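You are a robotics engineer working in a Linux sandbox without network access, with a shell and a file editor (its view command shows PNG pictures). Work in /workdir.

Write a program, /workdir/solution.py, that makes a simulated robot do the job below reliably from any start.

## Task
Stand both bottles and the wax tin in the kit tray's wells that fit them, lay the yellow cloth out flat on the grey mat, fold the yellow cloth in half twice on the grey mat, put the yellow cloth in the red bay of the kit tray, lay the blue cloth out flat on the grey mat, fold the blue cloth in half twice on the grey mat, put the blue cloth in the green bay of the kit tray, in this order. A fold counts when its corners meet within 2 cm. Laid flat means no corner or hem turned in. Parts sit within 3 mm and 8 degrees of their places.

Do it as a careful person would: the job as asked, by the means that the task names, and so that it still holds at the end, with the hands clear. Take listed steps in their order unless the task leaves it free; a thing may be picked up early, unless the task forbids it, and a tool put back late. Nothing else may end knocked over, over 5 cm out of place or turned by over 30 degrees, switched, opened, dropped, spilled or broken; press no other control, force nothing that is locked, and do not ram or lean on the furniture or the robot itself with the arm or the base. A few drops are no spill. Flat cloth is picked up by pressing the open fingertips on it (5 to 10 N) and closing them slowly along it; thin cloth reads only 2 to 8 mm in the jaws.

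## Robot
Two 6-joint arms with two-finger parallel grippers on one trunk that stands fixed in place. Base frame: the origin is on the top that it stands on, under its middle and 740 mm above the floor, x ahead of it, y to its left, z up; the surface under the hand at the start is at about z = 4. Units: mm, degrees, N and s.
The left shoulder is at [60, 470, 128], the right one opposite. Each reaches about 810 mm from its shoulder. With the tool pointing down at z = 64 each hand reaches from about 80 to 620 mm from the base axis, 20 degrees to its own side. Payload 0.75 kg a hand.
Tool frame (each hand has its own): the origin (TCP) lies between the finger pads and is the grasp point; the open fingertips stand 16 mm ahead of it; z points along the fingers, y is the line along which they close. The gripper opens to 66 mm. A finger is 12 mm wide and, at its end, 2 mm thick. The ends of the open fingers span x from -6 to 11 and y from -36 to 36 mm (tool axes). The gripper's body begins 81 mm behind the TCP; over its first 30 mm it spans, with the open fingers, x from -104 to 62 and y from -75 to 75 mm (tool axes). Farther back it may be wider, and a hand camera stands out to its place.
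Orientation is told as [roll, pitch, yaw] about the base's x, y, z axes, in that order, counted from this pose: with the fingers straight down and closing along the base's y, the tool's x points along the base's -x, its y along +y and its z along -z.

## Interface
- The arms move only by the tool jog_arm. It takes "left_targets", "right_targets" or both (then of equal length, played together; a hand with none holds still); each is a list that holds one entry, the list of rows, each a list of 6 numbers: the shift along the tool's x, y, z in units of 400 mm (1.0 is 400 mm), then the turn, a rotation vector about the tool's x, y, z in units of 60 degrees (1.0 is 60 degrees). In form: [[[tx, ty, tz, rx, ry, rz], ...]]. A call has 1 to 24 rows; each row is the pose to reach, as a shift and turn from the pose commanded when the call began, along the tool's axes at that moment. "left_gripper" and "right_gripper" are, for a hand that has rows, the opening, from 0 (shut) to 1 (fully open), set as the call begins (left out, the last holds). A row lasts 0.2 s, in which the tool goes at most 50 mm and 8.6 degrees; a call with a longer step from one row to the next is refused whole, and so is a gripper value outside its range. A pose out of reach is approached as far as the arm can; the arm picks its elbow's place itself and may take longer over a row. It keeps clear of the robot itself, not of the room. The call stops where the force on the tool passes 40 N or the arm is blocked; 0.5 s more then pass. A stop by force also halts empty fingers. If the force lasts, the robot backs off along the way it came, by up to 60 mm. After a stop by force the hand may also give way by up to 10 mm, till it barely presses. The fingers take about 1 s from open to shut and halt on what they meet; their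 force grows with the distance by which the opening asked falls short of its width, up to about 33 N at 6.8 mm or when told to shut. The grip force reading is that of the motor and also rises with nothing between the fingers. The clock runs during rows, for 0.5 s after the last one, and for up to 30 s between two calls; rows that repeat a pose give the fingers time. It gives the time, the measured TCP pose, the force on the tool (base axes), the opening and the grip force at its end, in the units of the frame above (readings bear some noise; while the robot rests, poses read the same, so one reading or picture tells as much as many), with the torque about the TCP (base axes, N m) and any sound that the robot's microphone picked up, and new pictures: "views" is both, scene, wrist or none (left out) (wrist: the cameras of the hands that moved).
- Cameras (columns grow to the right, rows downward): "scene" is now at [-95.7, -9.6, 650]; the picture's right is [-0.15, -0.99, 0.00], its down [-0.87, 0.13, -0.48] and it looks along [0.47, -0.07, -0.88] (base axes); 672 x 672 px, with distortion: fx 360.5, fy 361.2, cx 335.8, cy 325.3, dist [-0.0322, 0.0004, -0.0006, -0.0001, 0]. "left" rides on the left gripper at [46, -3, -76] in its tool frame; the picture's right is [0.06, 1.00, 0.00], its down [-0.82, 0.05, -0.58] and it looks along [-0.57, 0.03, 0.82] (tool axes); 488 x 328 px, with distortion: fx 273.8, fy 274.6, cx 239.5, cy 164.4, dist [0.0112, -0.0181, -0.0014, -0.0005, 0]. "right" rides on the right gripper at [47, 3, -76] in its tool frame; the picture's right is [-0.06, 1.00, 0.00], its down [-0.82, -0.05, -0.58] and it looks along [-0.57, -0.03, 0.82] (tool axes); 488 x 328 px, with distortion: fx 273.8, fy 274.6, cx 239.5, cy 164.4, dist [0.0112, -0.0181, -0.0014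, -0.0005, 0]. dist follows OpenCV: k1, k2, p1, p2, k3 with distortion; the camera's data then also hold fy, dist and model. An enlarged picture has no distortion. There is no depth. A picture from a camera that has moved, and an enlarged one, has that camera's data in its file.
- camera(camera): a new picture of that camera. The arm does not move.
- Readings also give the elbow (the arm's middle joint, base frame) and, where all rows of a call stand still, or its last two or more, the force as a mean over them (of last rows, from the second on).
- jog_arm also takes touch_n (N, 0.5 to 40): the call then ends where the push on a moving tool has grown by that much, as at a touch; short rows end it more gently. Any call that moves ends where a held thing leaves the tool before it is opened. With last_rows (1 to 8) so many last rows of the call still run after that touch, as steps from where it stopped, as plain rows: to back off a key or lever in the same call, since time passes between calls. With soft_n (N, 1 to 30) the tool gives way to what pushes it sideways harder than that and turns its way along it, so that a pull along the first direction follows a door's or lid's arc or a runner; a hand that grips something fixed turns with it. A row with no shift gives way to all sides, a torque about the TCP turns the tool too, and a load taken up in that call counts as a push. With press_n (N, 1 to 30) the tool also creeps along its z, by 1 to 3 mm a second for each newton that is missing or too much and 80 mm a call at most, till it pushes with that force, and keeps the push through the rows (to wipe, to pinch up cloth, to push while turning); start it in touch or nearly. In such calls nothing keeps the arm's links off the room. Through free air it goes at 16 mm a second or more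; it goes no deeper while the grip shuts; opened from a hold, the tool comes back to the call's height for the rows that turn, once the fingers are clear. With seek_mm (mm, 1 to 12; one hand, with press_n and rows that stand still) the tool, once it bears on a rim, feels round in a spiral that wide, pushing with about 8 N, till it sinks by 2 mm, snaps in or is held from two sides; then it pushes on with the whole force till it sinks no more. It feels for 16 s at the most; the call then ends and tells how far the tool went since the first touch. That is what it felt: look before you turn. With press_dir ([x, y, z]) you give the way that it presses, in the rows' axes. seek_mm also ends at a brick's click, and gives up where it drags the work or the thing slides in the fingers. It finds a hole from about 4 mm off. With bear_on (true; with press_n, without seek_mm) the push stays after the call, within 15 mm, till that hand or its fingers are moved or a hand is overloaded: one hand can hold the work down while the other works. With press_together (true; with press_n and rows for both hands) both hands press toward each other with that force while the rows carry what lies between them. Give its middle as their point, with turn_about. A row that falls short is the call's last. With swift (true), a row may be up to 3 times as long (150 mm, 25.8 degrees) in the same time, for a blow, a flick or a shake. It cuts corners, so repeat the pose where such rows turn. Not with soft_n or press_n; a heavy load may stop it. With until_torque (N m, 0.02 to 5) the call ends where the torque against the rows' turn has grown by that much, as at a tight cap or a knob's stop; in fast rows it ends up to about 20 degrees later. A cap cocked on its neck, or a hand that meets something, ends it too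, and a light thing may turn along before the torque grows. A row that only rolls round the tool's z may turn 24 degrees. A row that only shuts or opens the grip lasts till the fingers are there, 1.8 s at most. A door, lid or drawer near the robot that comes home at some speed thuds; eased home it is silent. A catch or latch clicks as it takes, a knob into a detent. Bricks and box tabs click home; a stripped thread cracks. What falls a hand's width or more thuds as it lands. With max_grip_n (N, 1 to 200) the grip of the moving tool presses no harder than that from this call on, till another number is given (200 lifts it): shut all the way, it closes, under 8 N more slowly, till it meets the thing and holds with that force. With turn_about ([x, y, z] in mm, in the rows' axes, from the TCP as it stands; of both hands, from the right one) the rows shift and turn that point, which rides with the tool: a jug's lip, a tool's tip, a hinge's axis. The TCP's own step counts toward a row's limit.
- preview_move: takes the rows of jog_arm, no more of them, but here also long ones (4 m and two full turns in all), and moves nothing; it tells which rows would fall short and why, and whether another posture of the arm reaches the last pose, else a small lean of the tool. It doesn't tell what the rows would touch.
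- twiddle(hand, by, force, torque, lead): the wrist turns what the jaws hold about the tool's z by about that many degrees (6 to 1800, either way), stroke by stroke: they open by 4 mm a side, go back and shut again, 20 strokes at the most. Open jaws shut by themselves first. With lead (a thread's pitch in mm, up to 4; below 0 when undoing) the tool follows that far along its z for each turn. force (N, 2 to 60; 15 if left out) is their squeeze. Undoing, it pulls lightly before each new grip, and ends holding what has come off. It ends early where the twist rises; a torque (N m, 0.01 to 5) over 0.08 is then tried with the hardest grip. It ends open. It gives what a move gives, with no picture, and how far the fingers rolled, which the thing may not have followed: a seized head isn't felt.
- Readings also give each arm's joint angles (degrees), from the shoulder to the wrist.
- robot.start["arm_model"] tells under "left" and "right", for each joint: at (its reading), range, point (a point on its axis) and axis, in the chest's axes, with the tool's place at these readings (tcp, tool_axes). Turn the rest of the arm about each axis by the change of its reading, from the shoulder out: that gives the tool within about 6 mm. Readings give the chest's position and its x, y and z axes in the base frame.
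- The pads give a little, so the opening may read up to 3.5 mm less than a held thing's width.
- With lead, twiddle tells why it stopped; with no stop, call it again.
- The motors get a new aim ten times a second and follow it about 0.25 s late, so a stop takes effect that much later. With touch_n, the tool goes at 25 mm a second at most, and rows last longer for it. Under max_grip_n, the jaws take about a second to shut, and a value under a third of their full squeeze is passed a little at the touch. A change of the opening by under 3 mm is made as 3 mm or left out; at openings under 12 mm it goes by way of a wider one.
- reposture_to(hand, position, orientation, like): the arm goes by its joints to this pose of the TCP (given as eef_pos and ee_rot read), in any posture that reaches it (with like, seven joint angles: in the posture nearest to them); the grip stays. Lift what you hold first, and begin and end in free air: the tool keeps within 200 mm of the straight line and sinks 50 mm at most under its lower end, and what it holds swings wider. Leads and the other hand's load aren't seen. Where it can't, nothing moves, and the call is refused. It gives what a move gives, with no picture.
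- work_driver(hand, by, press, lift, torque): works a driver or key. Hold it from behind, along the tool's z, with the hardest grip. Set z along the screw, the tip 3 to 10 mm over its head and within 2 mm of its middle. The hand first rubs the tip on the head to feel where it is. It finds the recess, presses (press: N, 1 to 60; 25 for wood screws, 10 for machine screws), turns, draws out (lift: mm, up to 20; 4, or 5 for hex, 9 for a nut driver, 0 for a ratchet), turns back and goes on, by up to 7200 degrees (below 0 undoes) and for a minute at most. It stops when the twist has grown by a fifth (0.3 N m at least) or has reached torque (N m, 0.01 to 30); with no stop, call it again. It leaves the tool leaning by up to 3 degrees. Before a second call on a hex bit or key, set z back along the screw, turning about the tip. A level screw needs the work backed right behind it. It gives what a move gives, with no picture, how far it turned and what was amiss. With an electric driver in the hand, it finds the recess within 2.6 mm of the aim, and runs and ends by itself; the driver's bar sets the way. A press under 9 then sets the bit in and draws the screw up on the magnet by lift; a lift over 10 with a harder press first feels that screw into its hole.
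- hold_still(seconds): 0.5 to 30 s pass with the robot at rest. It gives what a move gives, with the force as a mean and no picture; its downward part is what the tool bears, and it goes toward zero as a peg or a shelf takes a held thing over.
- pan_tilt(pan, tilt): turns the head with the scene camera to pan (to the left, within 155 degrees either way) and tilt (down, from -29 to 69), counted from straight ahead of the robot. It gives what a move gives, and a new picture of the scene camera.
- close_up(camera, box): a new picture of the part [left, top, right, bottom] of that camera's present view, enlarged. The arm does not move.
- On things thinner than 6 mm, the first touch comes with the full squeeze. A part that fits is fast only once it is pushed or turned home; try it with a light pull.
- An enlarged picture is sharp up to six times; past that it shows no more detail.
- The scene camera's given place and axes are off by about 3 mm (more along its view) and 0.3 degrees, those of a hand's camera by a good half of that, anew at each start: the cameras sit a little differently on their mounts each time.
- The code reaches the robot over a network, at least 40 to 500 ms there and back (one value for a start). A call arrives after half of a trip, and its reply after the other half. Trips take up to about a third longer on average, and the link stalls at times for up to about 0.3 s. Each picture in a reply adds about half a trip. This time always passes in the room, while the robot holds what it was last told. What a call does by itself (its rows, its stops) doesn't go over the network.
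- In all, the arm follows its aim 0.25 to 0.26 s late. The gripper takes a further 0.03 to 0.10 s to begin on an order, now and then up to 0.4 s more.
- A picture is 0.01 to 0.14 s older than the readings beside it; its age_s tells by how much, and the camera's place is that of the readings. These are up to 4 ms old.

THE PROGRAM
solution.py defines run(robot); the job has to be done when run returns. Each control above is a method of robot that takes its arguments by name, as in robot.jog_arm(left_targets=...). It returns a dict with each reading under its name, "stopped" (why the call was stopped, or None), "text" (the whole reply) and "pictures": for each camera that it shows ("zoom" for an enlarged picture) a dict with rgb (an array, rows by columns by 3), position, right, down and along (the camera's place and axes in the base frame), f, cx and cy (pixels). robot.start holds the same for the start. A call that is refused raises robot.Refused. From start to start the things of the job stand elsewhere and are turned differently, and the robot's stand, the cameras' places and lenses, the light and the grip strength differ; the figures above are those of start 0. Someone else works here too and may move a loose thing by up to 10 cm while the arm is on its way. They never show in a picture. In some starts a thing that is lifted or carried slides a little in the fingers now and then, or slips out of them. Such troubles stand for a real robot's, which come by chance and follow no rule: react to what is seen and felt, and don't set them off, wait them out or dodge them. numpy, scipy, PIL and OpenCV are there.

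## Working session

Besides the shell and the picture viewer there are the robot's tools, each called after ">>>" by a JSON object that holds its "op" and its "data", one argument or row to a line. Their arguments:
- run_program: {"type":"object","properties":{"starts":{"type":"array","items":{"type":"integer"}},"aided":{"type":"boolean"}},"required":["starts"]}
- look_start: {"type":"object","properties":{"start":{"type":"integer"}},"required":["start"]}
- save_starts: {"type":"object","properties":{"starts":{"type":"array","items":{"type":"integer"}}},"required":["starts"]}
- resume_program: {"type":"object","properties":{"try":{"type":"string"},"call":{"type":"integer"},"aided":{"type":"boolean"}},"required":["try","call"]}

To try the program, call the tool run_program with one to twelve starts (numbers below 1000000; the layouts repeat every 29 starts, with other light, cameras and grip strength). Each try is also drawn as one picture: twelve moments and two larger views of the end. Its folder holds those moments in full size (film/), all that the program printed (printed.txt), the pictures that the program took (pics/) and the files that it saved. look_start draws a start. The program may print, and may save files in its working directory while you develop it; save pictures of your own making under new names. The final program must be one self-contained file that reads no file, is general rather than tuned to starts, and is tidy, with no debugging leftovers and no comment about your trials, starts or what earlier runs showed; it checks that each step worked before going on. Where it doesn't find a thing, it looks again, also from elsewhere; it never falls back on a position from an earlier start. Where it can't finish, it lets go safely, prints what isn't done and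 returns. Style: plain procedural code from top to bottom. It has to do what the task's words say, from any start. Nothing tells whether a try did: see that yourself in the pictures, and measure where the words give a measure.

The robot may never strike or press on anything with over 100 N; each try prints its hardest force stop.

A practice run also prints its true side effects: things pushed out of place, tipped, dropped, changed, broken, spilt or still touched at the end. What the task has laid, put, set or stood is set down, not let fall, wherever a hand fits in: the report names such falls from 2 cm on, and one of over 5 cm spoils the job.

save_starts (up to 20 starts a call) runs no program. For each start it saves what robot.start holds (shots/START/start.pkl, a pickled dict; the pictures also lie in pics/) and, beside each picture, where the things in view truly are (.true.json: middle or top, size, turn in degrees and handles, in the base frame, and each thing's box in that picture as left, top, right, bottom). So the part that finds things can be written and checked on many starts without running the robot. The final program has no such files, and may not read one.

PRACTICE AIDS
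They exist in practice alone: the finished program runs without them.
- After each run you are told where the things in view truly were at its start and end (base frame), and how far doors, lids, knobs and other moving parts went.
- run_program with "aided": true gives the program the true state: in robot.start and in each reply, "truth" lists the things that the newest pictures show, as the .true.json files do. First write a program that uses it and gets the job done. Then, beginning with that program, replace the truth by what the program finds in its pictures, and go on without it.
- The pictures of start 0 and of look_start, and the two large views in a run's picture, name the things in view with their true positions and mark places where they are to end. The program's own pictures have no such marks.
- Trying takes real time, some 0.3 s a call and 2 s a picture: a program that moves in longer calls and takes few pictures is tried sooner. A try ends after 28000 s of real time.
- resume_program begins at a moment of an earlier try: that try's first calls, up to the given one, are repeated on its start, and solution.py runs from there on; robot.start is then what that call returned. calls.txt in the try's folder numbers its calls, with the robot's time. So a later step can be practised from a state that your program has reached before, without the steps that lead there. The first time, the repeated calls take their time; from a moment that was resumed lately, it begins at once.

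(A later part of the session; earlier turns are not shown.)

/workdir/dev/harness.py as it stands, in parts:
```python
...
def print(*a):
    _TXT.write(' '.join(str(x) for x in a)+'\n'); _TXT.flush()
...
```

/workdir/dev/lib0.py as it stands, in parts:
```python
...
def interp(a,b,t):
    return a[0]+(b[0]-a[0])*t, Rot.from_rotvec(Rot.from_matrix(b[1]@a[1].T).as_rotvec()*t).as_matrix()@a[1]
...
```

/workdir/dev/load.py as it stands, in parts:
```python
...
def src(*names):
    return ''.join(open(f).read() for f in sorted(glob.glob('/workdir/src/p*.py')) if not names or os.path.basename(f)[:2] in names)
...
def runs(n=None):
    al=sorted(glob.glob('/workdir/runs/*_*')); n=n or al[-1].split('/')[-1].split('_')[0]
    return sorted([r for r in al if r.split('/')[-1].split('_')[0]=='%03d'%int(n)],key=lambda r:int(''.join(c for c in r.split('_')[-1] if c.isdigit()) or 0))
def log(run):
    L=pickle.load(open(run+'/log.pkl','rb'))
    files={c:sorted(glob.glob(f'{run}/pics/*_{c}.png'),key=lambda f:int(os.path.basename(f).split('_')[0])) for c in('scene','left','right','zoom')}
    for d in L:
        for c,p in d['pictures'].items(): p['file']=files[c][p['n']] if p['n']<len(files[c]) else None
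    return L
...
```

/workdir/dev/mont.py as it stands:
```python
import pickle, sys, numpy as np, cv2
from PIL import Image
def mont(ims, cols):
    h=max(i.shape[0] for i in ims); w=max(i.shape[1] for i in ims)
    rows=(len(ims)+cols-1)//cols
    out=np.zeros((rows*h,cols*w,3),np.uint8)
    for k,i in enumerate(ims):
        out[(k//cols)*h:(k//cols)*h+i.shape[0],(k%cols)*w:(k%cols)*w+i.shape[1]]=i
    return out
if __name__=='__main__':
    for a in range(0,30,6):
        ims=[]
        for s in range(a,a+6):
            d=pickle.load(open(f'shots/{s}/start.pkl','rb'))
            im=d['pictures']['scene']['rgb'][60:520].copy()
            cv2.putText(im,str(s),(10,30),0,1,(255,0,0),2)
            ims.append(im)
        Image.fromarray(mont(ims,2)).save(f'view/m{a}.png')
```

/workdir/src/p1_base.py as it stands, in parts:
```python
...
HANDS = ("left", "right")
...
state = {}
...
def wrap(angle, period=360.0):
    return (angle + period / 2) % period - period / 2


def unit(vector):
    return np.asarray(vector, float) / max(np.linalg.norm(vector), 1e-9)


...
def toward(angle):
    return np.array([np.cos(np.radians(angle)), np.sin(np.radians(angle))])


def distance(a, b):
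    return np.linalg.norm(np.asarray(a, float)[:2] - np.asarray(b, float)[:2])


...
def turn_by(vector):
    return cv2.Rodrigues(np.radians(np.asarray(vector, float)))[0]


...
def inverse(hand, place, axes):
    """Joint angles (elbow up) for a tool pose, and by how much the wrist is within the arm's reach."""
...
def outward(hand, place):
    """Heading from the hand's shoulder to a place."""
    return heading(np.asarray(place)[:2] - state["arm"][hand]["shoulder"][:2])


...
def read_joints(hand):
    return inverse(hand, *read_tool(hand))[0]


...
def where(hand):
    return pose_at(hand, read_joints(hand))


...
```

```bash
cd /workdir; for s in 3 6; do grep -E "fold_across|fold_over|set_down" runs/021_start$s/log.txt | grep -A9 "fold_across>fold_over>carry" | head -8 | sed 's/  */ /g; s/\[ /[/g; s/^\(#[0-9]*\) [a-z_>]*>\([a-z_]*>[a-z_]*\)/\1 \2/' | cut -c1-230; echo; done; sed -n 1,200p src/p2_sight.py | grep -n "def \|^[A-Z]"; grep -n "def " src/p2_sight.py src/p3_items.py
```

```text
#144 carry>move t=260.5 w=21 right:7 left:7 |l n22 [280.3 54.1 44.2 -134.5 15.7 -26. ] F[0.0, 0.3, 2.6] g1.7/20.1 |r n22 [272.4 -157.1 46.1 134.9 17.2 18.3] F[1.1, 0.8, 3.7] g1.5/19.9
#145 descend>move t=261.5 w=4 |l n1 [281.6 58.4 36.5 -135.7 16. -26.2] F[0.6, -1.6, 4.4] g1.7/19.2 |r n1 [276.6 -159.9 36.9 135.4 17.5 18.5] F[-0.5, 1.7, 3.8] g1.5/20.2
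#146 descend>move t=262.3 w=3 |l n1 [282.4 58.3 29.3 -135.2 16.2 -26.3] F[1.2, -1.2, 4.9] g1.7/20.6 |r n1 [278.3 -161.3 29.5 135. 18. 18.2] F[1.3, 1.7, 4.7] g1.5/20.2
#147 set_down>stay t=264.0 w=6 |l n2 [282.7 58.7 28. -135.1 16.2 -26.3] F[1.3, -0.7, 4.3] g13.7/0.0 |r n2 [278.6 -161.4 29.1 135. 18.2 18.2] F[2.1, 2.7, 0.1] g14.5/0.2
#148 glide>move t=265.0 w=4 |l n2 [275.9 68.8 23.4 -134.8 16.1 -25.6] F[7.0, -8.0, 0.1] g13.0/0.0 |r n2 [268.3 -172.5 24.4 135.3 17.4 17.5] F[5.1, 6.8, -0.2] g14.3/0.1
#149 glide>move t=266.1 w=4 |l n2 [261.6 78.7 24.3 -135.1 15.6 -25.7] F[5.4, -9.4, -3.8] g13.7/0.2 |r n2 [257.3 -180.2 28.3 135.1 17.5 17.9] F[3.8, 6.6, -3.2] g14.5/0.1
#150 glide>move t=267.1 w=3 |l n2 [254. 85.8 28.9 -134.9 16. -26.3] F[5.4, -9.5, -3.5] g13.7/0.0 |r n2 [250.6 -189.2 30.4 134.7 17.7 18.2] F[4.9, 7.2, -2.4] g14.5/0.0
#151 rise>move t=268.6 w=2 |l n4 [251.9 89.8 94.3 -135.1 16.2 -26. ] F[0.6, -1.2, -6.9] g13.7/0.1 |r n4 [249.1 -192.2 96.7 134.7 17.7 18. ] F[1.4, 0.3, -5.3] g14.5/0.1

#188 carry>move t=353.4 w=22 right:7 left:7 |l n22 [259.5 84.9 44.6 -134.4 7.4 -17.9] F[0.9, -1.5, 4.8] g1.3/29.4 |r n22 [267.3 -146.5 41.6 134.6 11.9 12.6] F[3.5, 4.5, 1.4] g1.2/29.1
#189 descend>move t=354.3 w=3 |l n1 [260.2 85. 38.1 -135.5 7.3 -17.7] F[0.6, -1.3, 4.9] g1.3/29.1 |r n1 [268.3 -144.7 40.7 135.6 12.2 13.7] F[0.5, 2.9, 3.4] g1.2/28.6
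#190 descend>move t=355.4 w=4 |l n2 [261.9 85.9 30. -134.9 7.2 -18.1] F[-0.4, -1.1, 3.7] g1.3/29.5 |r n2 [270.2 -145.1 31.2 135.4 12.2 13.7] F[0.5, 1.1, 3.9] g1.2/29.4
#191 set_down>stay t=357.4 w=8 |l n2 [261.6 85.6 29.7 -135. 7.1 -18.4] F[-0.7, 0.5, 0.4] g14.2/0.0 |r n2 [270. -145.3 30.8 135.2 12.1 13.7] F[-0.4, 0.7, 2.4] g14.2/0.1
#192 glide>move t=358.5 w=5 |l n2 [256.2 95. 23.3 -135.1 7.5 -17. ] F[6.7, -9.1, -1.6] g13.9/0.1 |r n2 [263.9 -154.1 24.1 134.7 11.9 12.4] F[5.5, 8.8, -3.7] g14.1/0.0
#193 glide>move t=359.5 w=4 |l n2 [243.6 103.4 27.9 -134.9 7.1 -17.4] F[6.3, -8.9, -4.1] g14.2/0.0 |r n2 [253.1 -163.8 29.7 135. 11.9 13.1] F[3.6, 7.6, -3.1] g14.2/0.0
#194 glide>move t=360.5 w=2 |l n2 [237.4 108.1 30. -135. 7.6 -18. ] F[4.5, -9.2, -3.7] g14.2/0.0 |r n2 [245.9 -169.7 30.7 135. 12. 13.2] F[4.8, 7.2, -2.9] g14.2/0.0
#195 rise>move t=362.0 w=2 |l n4 [234. 111.9 95.8 -135.3 7.2 -17.8] F[0.2, -2.3, -6.1] g14.2/0.1 |r n4 [242.9 -173.1 96.1 135.2 12.2 12.9] F[0.1, 1.3, -5.2] g14.2/0.0

5:def project(camera, points):
18:def rays(camera, pixels):
26:def on_plane(camera, pixels, z):
32:def sample(image, pixels, method=cv2.INTER_LINEAR):
37:def grid(low, high, z, step):
43:def nudged(camera, by):
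49:def scene_picture():
53:def scene_zoom(points, margin=12):
62:def hand_view(hand, picture):
70:def view_camera(view, errors=None):
79:def wrist_camera(hand):
84:def finger_mask(view):
96:GREY, WOOD, RED, GREEN = 1, 2, 3, 4
99:def balanced(camera):
111:def materials(camera):
121:def biggest(mask):
126:def opened(mask, size):
133:MAT_SIZE, MAT_TOP = 330.0, 4.0
134:TRAY_SIZE, TRAY_TOP, TRAY_FLOOR = (360.0, 256.0), 23.0, 5.0
135:BAY_SIZE = (171.0, 177.0)
136:BAYS = {RED: (-88.5, 33.5), GREEN: (88.5, 33.5)}
137:EDGE_CONTRAST = {GREY: (0.33, 0.33, 0.33), WOOD: (1, 0, -1), RED: (0, 1, -0.6), GREEN: (1, -0.8, 0)}
140:def box_edges(middle, size, top, foot, material, hollow=False):
152:MAT_EDGES = box_edges((0, 0), (MAT_SIZE, MAT_SIZE), MAT_TOP, MAT_TOP - 1, GREY)
153:TRAY_EDGES = np.vstack([box_edges((0, 0), TRAY_SIZE, TRAY_TOP, 0, WOOD)]
157:def placed(points, spot):
162:def landmarks(mat, tray):
167:def outline_points(edges, camera):
173:def find_edges(camera, image, labels, edges, width, hidden=None):
src/p2_sight.py:5:def project(camera, points):
src/p2_sight.py:18:def rays(camera, pixels):
src/p2_sight.py:26:def on_plane(camera, pixels, z):
src/p2_sight.py:32:def sample(image, pixels, method=cv2.INTER_LINEAR):
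src/p2_sight.py:37:def grid(low, high, z, step):
src/p2_sight.py:43:def nudged(camera, by):
src/p2_sight.py:49:def scene_picture():
src/p2_sight.py:53:def scene_zoom(points, margin=12):
src/p2_sight.py:62:def hand_view(hand, picture):
src/p2_sight.py:70:def view_camera(view, errors=None):
src/p2_sight.py:79:def wrist_camera(hand):
src/p2_sight.py:84:def finger_mask(view):
src/p2_sight.py:99:def balanced(camera):
src/p2_sight.py:111:def materials(camera):
src/p2_sight.py:121:def biggest(mask):
src/p2_sight.py:126:def opened(mask, size):
src/p2_sight.py:140:def box_edges(middle, size, top, foot, material, hollow=False):
src/p2_sight.py:157:def placed(points, spot):
src/p2_sight.py:162:def landmarks(mat, tray):
src/p2_sight.py:167:def outline_points(edges, camera):
src/p2_sight.py:173:def find_edges(camera, image, labels, edges, width, hidden=None):
src/p2_sight.py:203:def fit_landmarks(pictures, model, guess, spread, widths):
src/p2_sight.py:216:        def misfit(x):
src/p2_sight.py:227:def rough_landmarks(camera):
src/p2_sight.py:245:def square_of(spot, size, z):
src/p2_sight.py:250:def survey():
src/p2_sight.py:271:def locate_tray():
src/p2_sight.py:292:def gazing(hand, target, yaw, slant, far, roll=0.0):
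src/p2_sight.py:303:def calibration_poses(hand):
src/p2_sight.py:322:def calibrate_hand(hand):
src/p3_items.py:24:def likeness(camera, item, feet, axes, coarse):
src/p3_items.py:35:    def spokes(angles):
src/p3_items.py:38:    def contrast(points, across, before, after):
src/p3_items.py:60:def best_of(score, guess, spans, steps):
src/p3_items.py:71:def in_tray(places):
src/p3_items.py:76:def off_tray(places):
src/p3_items.py:81:def footing(item, places):
src/p3_items.py:88:def standing_at(camera, item, near, within, z=None):
src/p3_items.py:90:    def feet(places):
src/p3_items.py:98:def in_hand(item):
src/p3_items.py:103:    def lie(numbers):
src/p3_items.py:108:    def score(numbers, coarse):
src/p3_items.py:117:def item_views():
src/p3_items.py:131:def find_items(names):
src/p3_items.py:146:def well_of(item):
src/p3_items.py:150:def grasp_yaw(item, foot, others):
src/p3_items.py:152:    def crowding(yaw):
src/p3_items.py:161:def grips(item):
src/p3_items.py:166:def centre(p, point=(0, 0, 0), within=1.2):
src/p3_items.py:176:def clear_of_items(item):
src/p3_items.py:183:def take_item(item, foot, others):
src/p3_items.py:206:def crowded(points, others, room, ends=()):
src/p3_items.py:217:def carry_item(item, others):
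src/p3_items.py:232:def upright_over(item, foot):
src/p3_items.py:242:def insert_item(item):
src/p3_items.py:261:def put_aside(item, others):
src/p3_items.py:274:def stand_item(item, foot, others):
src/p3_items.py:286:def reseat(item):
src/p3_items.py:299:def off_wells():
src/p3_items.py:310:def stand_items():
```

```bash
cd /workdir; cat > dev/bl.py <<'E'
import sys; sys.path.insert(0,'/workdir/dev')
from load import *
exec(src())
D=[]  # sequences of (dq path, measured dq)
for r in runs(21)[:8]:
    L=log(r); state.update(pickle.loads(L[-1]['state']))
    for h in HANDS:
        seq=[]; prev=None
        for d in L:
            if d['what']!='jog_arm': continue
            a=d['args']; state['reply']=d; q=read_joints(h)
            if h+'_targets' in a and prev is not None:
                place,axes=pickle.loads(d['state'])['command'][h]; rows=np.array(a[h+'_targets'][0])
                path=np.array([inverse(h,place,axes)[0]]+[inverse(h,place+axes@x[:3]*400,axes@turn_by(x[3:]*60))[0] for x in rows])
                bad=bool(d['stopped']) or 'press_n' in a or 'touch_n' in a or 'touch_down' in d['stack'] or 'smooth_out' in d['stack']
                seq.append((wrap(np.diff(path,axis=0)),wrap(q-prev),bad,d['stack'],q))
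            prev=q
        D.append(seq)
def errs(b,j,small=8,seqs=D):
    out=[]
    for seq in seqs:
        e=None
        for dq,m,bad,stack,q in seq:
            if bad: e=None; continue
            known=e is not None; e0=e if known else 0; e1=e0
            for x in dq[:,j]: e1=np.clip(e1+x,-b,b)
            pred=dq[:,j].sum()-(e1-e0)
            if known and np.abs(dq.sum(0)).max()<small: out.append(m[j]-pred)
            e=e1 if known or np.abs(dq[:,j]).sum()>3*b else None
    return np.array(out)
for j in range(6):
    print(j,[(b,round(float(np.sqrt(np.mean(np.minimum(errs(b,j)**2,4)))),2)) for b in(0.001,.1,.2,.3,.4,.5,.6,.8,1,1.3)])
print([ (j,[[0.1,.2,.3,.4,.5,.6,.8,1][int(np.argmin([np.mean(np.abs(errs(b,j,8,[s]))) for b in(0.1,.2,.3,.4,.5,.6,.8,1)]))] for s in D]) for j in range(3)])
E
python3 dev/bl.py
```

```text
0 [(0.001, 0.18), (0.1, 0.16), (0.2, 0.16), (0.3, 0.18), (0.4, 0.2), (0.5, 0.21), (0.6, 0.22), (0.8, 0.22), (1, 0.22), (1.3, 0.22)]
1 [(0.001, 0.39), (0.1, 0.33), (0.2, 0.28), (0.3, 0.25), (0.4, 0.22), (0.5, 0.2), (0.6, 0.2), (0.8, 0.24), (1, 0.3), (1.3, 0.39)]
2 [(0.001, 0.4), (0.1, 0.37), (0.2, 0.34), (0.3, 0.33), (0.4, 0.33), (0.5, 0.34), (0.6, 0.36), (0.8, 0.41), (1, 0.44), (1.3, 0.46)]
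3 [(0.001, 0.33), (0.1, 0.32), (0.2, 0.33), (0.3, 0.34), (0.4, 0.35), (0.5, 0.36), (0.6, 0.36), (0.8, 0.37), (1, 0.37), (1.3, 0.37)]
4 [(0.001, 0.33), (0.1, 0.3), (0.2, 0.28), (0.3, 0.29), (0.4, 0.32), (0.5, 0.35), (0.6, 0.39), (0.8, 0.47), (1, 0.56), (1.3, 0.63)]
5 [(0.001, 0.39), (0.1, 0.38), (0.2, 0.39), (0.3, 0.39), (0.4, 0.4), (0.5, 0.4), (0.6, 0.41), (0.8, 0.43), (1, 0.45), (1.3, 0.48)]
[(0, [0.2, 0.1, 0.1, 0.1, 0.1, 0.2, 0.1, 0.1, 0.2, 0.1, 0.2, 0.1, 0.1, 0.1, 0.1, 0.2]), (1, [0.4, 0.6, 0.5, 0.6, 0.5, 0.6, 0.5, 0.6, 0.6, 0.5, 0.5, 0.5, 0.5, 0.6, 0.5, 0.5]), (2, [0.5, 0.5, 0.3, 0.4, 0.4, 0.4, 0.2, 0.2, 0.4, 0.5, 0.3, 0.5, 0.1, 0.4, 0.5, 0.3])]
```

```bash
cd /workdir; cat > dev/gl.py <<'E'
import sys; sys.path.insert(0,'/workdir/dev')
from load import *
exec(src())
from collections import defaultdict
G=defaultdict(list)
for r in runs(sys.argv[1]):
    L=log(r); state.update(pickle.loads(L[-1]['state']))
    for i,d in enumerate(L):
        if 'set_down' in d['stack'] and 'stay' in d['stack']:
            st=pickle.loads(d['state']); who=[x for x in d['stack'] if x in('hang_and_trail','stretch_and_lay','fold_across','fold_along','stow','fold_middle')][0]
            for h in HANDS:
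                if h+'_targets' in d['args']:
                    zs=[]; P=[]
                    for e in L[i:i+4]: state['reply']=e; P.append(where(h)); zs.append(P[-1][2]-st['aim'][h][2])
                    rad=unit(P[-1][:2]-P[0][:2])@toward(outward(h,P[0]))
                    G[who,h[0],'out' if rad>.4 else 'in' if rad<-.4 else 'side'].append(zs+[(P[0]-st['aim'][h])[:2]@toward(outward(h,P[0]))])
for k in sorted(G): print(k,len(G[k]),np.mean(G[k],0).round(1),np.std(G[k],0).round(1))
E
python3 dev/gl.py 21
```

```text
('fold_across', 'l', 'in') 16 [-0.8 -5.7 -2.9  0.1 -0.2] [0.8 1.1 1.3 0.6 1. ]
('fold_across', 'r', 'in') 16 [-0.1 -5.6 -0.8  0.5  0.3] [0.9 0.7 1.3 0.7 1.1]
('fold_along', 'r', 'in') 12 [ 2.2 -5.  -1.3  0.1  0.8] [2.9 1.  1.2 0.5 1.2]
('fold_along', 'r', 'out') 4 [ 0.4  4.2  0.2 -3.5  2. ] [5.2 5.9 0.8 3.1 2.2]
('hang_and_trail', 'l', 'in') 10 [-0.7 -3.1 -2.7 -1.2  0.1] [0.7 1.1 0.8 0.9 0.5]
('hang_and_trail', 'l', 'side') 12 [-0.7 -1.9 -2.1 -2.   0.5] [0.7 1.1 1.2 1.7 0.9]
('hang_and_trail', 'r', 'in') 1 [ 0.2 -4.2 -4.3 -3.8  0.4] [0. 0. 0. 0. 0.]
('hang_and_trail', 'r', 'side') 2 [ 2.3 -2.5 -1.6  0.6  3.1] [1.5 0.2 0.2 0.1 0.9]
('stow', 'r', 'in') 7 [-0.4 -2.9 -1.9 -0.6  0.4] [0.9 1.  2.5 1.2 0.6]
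('stow', 'r', 'out') 1 [9.3 9.1 9.  9.5 2.7] [0. 0. 0. 0. 0.]
('stow', 'r', 'side') 7 [-1.7 -3.7 -4.4 -0.6 -0.5] [0.9 1.  2.  0.8 0.4]
('stretch_and_lay', 'l', 'in') 20 [ 1.7 -4.8 -3.2  0.  -0.1] [1.7 0.9 0.9 1.  0.9]
('stretch_and_lay', 'l', 'side') 37 [-0.3 -1.1 -0.7  0.2  0.9] [2.6 1.4 1.4 0.7 1.6]
('stretch_and_lay', 'r', 'in') 20 [ 6.3 -4.3 -1.4  0.3  1.4] [1.7 1.1 1.4 0.6 0.9]
('stretch_and_lay', 'r', 'side') 37 [ 1.3 -0.1 -0.2 -0.1  2.1] [2.4 2.2 2.5 0.7 1.7]
```

```bash
cd /workdir; cat > dev/pairs2.py <<'E'
import sys; sys.path.insert(0,'/workdir/dev')
from load import *
exec(src())
from scipy.optimize import minimize
C=pickle.load(open('/workdir/dev/shapes.pkl','rb')); eye=np.array([-96,-10,650.])
X=[];Y=[];G=[];Z=[]
for g,c in enumerate(C):
    if c['open']>=0.93: continue
    sh=c['shape']; q=(eye+(c['own']-eye)*((5.5-eye[2])/(c['own'][:,2]-eye[2]))[:,None])[:,:2]
    for t in sh['tips']:
        d=np.linalg.norm(q-t['place'],axis=1); t['d']=d.min(); t['k']=d.argmin()
    n=len(sh['outline'])
    for i,a in enumerate(sh['tips']):
        for b in sh['tips'][:i]:
            far=distance(a['place'],b['place']); way=unit(b['place']-a['place'])
            if far<100: continue
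            walk=abs(wrap(a['index']-b['index'],n))
            X.append((a['clean'],b['clean'],walk/253,far/253,min(max(s@way for s in a['sides']),max(-s@way for s in b['sides']))));G.append(g)
            adj=abs(a['k']-b['k'])in(1,3); Y.append(adj and max(a['d'],b['d'])<25); Z.append(min(a['d'],b['d'])<12 and not(abs(a['k']-b['k'])==2 and max(a['d'],b['d'])<60))
X=np.array(X);Y=np.array(Y);G=np.array(G);Z=np.array(Z)
print(len(X),Y.sum(),len(set(G[Y])),len(set(G)))
for lo in np.arange(.4,1.3,.05):
    m=(X[:,2]>=lo)&(X[:,2]<lo+.05); print('%.2f'%lo,m.sum(),'%.2f'%Y[m].mean(),end=' | ')
print()
for lo,hi in((0,.7),(.7,.8),(.8,.9),(.9,.95),(.95,1)):
    m=(X[:,3]/X[:,2]>=lo)&(X[:,3]/X[:,2]<hi)&(X[:,2]<1.04); print('straight',lo,m.sum(),'%.2f'%Y[m].mean(),end=' | ')
print()
for lo,hi in((-1,.5),(.5,.7),(.7,.8),(.8,.9),(.9,.95),(.95,1)):
    m=(X[:,4]>=lo)&(X[:,4]<hi)&(X[:,2]<1.04); print('face',lo,m.sum(),'%.2f'%Y[m].mean(),end=' | ')
print()
def ev(name,f):
    s=f(*X.T); best=np.array([np.flatnonzero(G==g)[np.argmax(s[G==g])] for g in sorted(set(G))])
    print(name,'both %.2f one %.2f'%(Y[best].mean(),Z[best].mean()),[(lo,int(m.sum()),round(Y[best][m].mean(),2),round(Z[best][m].mean(),2)) for lo,hi in((0,.05),(.05,.1),(.1,.15),(.15,.25),(.25,.4),(.4,1)) for m in[(s[best]>=lo)&(s[best]<hi)] if m.any()])
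face=lambda f:0.5+0.5*np.clip((f-.7)/.25,0,1)
ev('old',lambda a,b,w,r,f:a*b*face(f)*np.where(r>1.08,.2,np.interp(w,[.7,.92],[.2,1])))
ev('new',lambda a,b,w,r,f:a*b*face(f)*np.interp(w,[.55,.8,1.04,1.12],[.2,1,1,.03]))
ev('noface',lambda a,b,w,r,f:a*b*np.interp(w,[.55,.8,1.04,1.12],[.2,1,1,.03]))
P=lambda c:np.hypot(c,.2)
ev('floor',lambda a,b,w,r,f:P(a)*P(b)*face(f)*np.interp(w,[.55,.8,1.04,1.12],[.2,1,1,.03]))
ev('floor noface',lambda a,b,w,r,f:P(a)*P(b)*np.interp(w,[.55,.8,1.04,1.12],[.2,1,1,.03]))
ev('floor str',lambda a,b,w,r,f:P(a)*P(b)*np.interp(w,[.55,.8,1.04,1.12],[.2,1,1,.03])*(r/w)**3)
ev('floor str2',lambda a,b,w,r,f:P(a)*P(b)*np.interp(w,[.5,.95,1.04,1.12],[.2,1,1,.03])*(r/w)**3)
E
python3 dev/pairs2.py
```

```text
1965 354 140 171
0.40 10 0.00 | 0.45 28 0.11 | 0.50 38 0.13 | 0.55 46 0.09 | 0.60 58 0.10 | 0.65 72 0.15 | 0.70 67 0.27 | 0.75 98 0.26 | 0.80 91 0.32 | 0.85 80 0.36 | 0.90 124 0.44 | 0.95 125 0.51 | 1.00 165 0.38 | 1.05 114 0.14 | 1.10 79 0.10 | 1.15 77 0.03 | 1.20 85 0.04 | 1.25 86 0.03 | 
straight 0 214 0.07 | straight 0.7 133 0.17 | straight 0.8 195 0.28 | straight 0.9 131 0.47 | straight 0.95 302 0.51 | 
face -1 96 0.11 | face 0.5 124 0.15 | face 0.7 126 0.29 | face 0.8 189 0.33 | face 0.9 134 0.34 | face 0.95 306 0.43 | 
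old both 0.51 one 0.79 [(0, 35, np.float64(0.26), np.float64(0.66)), (0.05, 26, np.float64(0.27), np.float64(0.69)), (0.1, 25, np.float64(0.36), np.float64(0.68)), (0.15, 35, np.float64(0.66), np.float64(0.94)), (0.25, 18, np.float64(0.61), np.float64(0.72)), (0.4, 32, np.float64(0.91), np.float64(0.97))]
new both 0.64 one 0.87 [(0, 43, np.float64(0.4), np.float64(0.7)), (0.05, 22, np.float64(0.45), np.float64(0.73)), (0.1, 15, np.float64(0.67), np.float64(0.93)), (0.15, 39, np.float64(0.72), np.float64(0.95)), (0.25, 19, np.float64(0.68), np.float64(1.0)), (0.4, 33, np.float64(0.97), np.float64(1.0))]
noface both 0.64 one 0.86 [(0, 37, np.float64(0.32), np.float64(0.68)), (0.05, 23, np.float64(0.61), np.float64(0.7)), (0.1, 14, np.float64(0.5), np.float64(0.86)), (0.15, 36, np.float64(0.67), np.float64(0.92)), (0.25, 23, np.float64(0.7), np.float64(1.0)), (0.4, 38, np.float64(0.95), np.float64(1.0))]
floor both 0.66 one 0.89 [(0, 9, np.float64(0.22), np.float64(0.56)), (0.05, 25, np.float64(0.52), np.float64(0.76)), (0.1, 30, np.float64(0.5), np.float64(0.8)), (0.15, 36, np.float64(0.64), np.float64(0.97)), (0.25, 37, np.float64(0.73), np.float64(0.97)), (0.4, 34, np.float64(0.97), np.float64(1.0))]
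floor noface both 0.65 one 0.87 [(0, 5, np.float64(0.2), np.float64(0.4)), (0.05, 20, np.float64(0.35), np.float64(0.55)), (0.1, 29, np.float64(0.45), np.float64(0.79)), (0.15, 34, np.float64(0.59), np.float64(0.91)), (0.25, 42, np.float64(0.74), np.float64(0.98)), (0.4, 41, np.float64(0.95), np.float64(1.0))]
floor str both 0.67 one 0.90 [(0, 18, np.float64(0.11), np.float64(0.61)), (0.05, 33, np.float64(0.64), np.float64(0.91)), (0.1, 16, np.float64(0.5), np.float64(0.69)), (0.15, 40, np.float64(0.68), np.float64(0.98)), (0.25, 32, np.float64(0.78), np.float64(0.97)), (0.4, 32, np.float64(0.97), np.float64(1.0))]
floor str2 both 0.68 one 0.89 [(0, 24, np.float64(0.29), np.float64(0.67)), (0.05, 33, np.float64(0.64), np.float64(0.88)), (0.1, 13, np.float64(0.38), np.float64(0.62)), (0.15, 44, np.float64(0.73), np.float64(0.95)), (0.25, 26, np.float64(0.85), np.float64(1.0)), (0.4, 31, np.float64(0.97), np.float64(1.0))]
```

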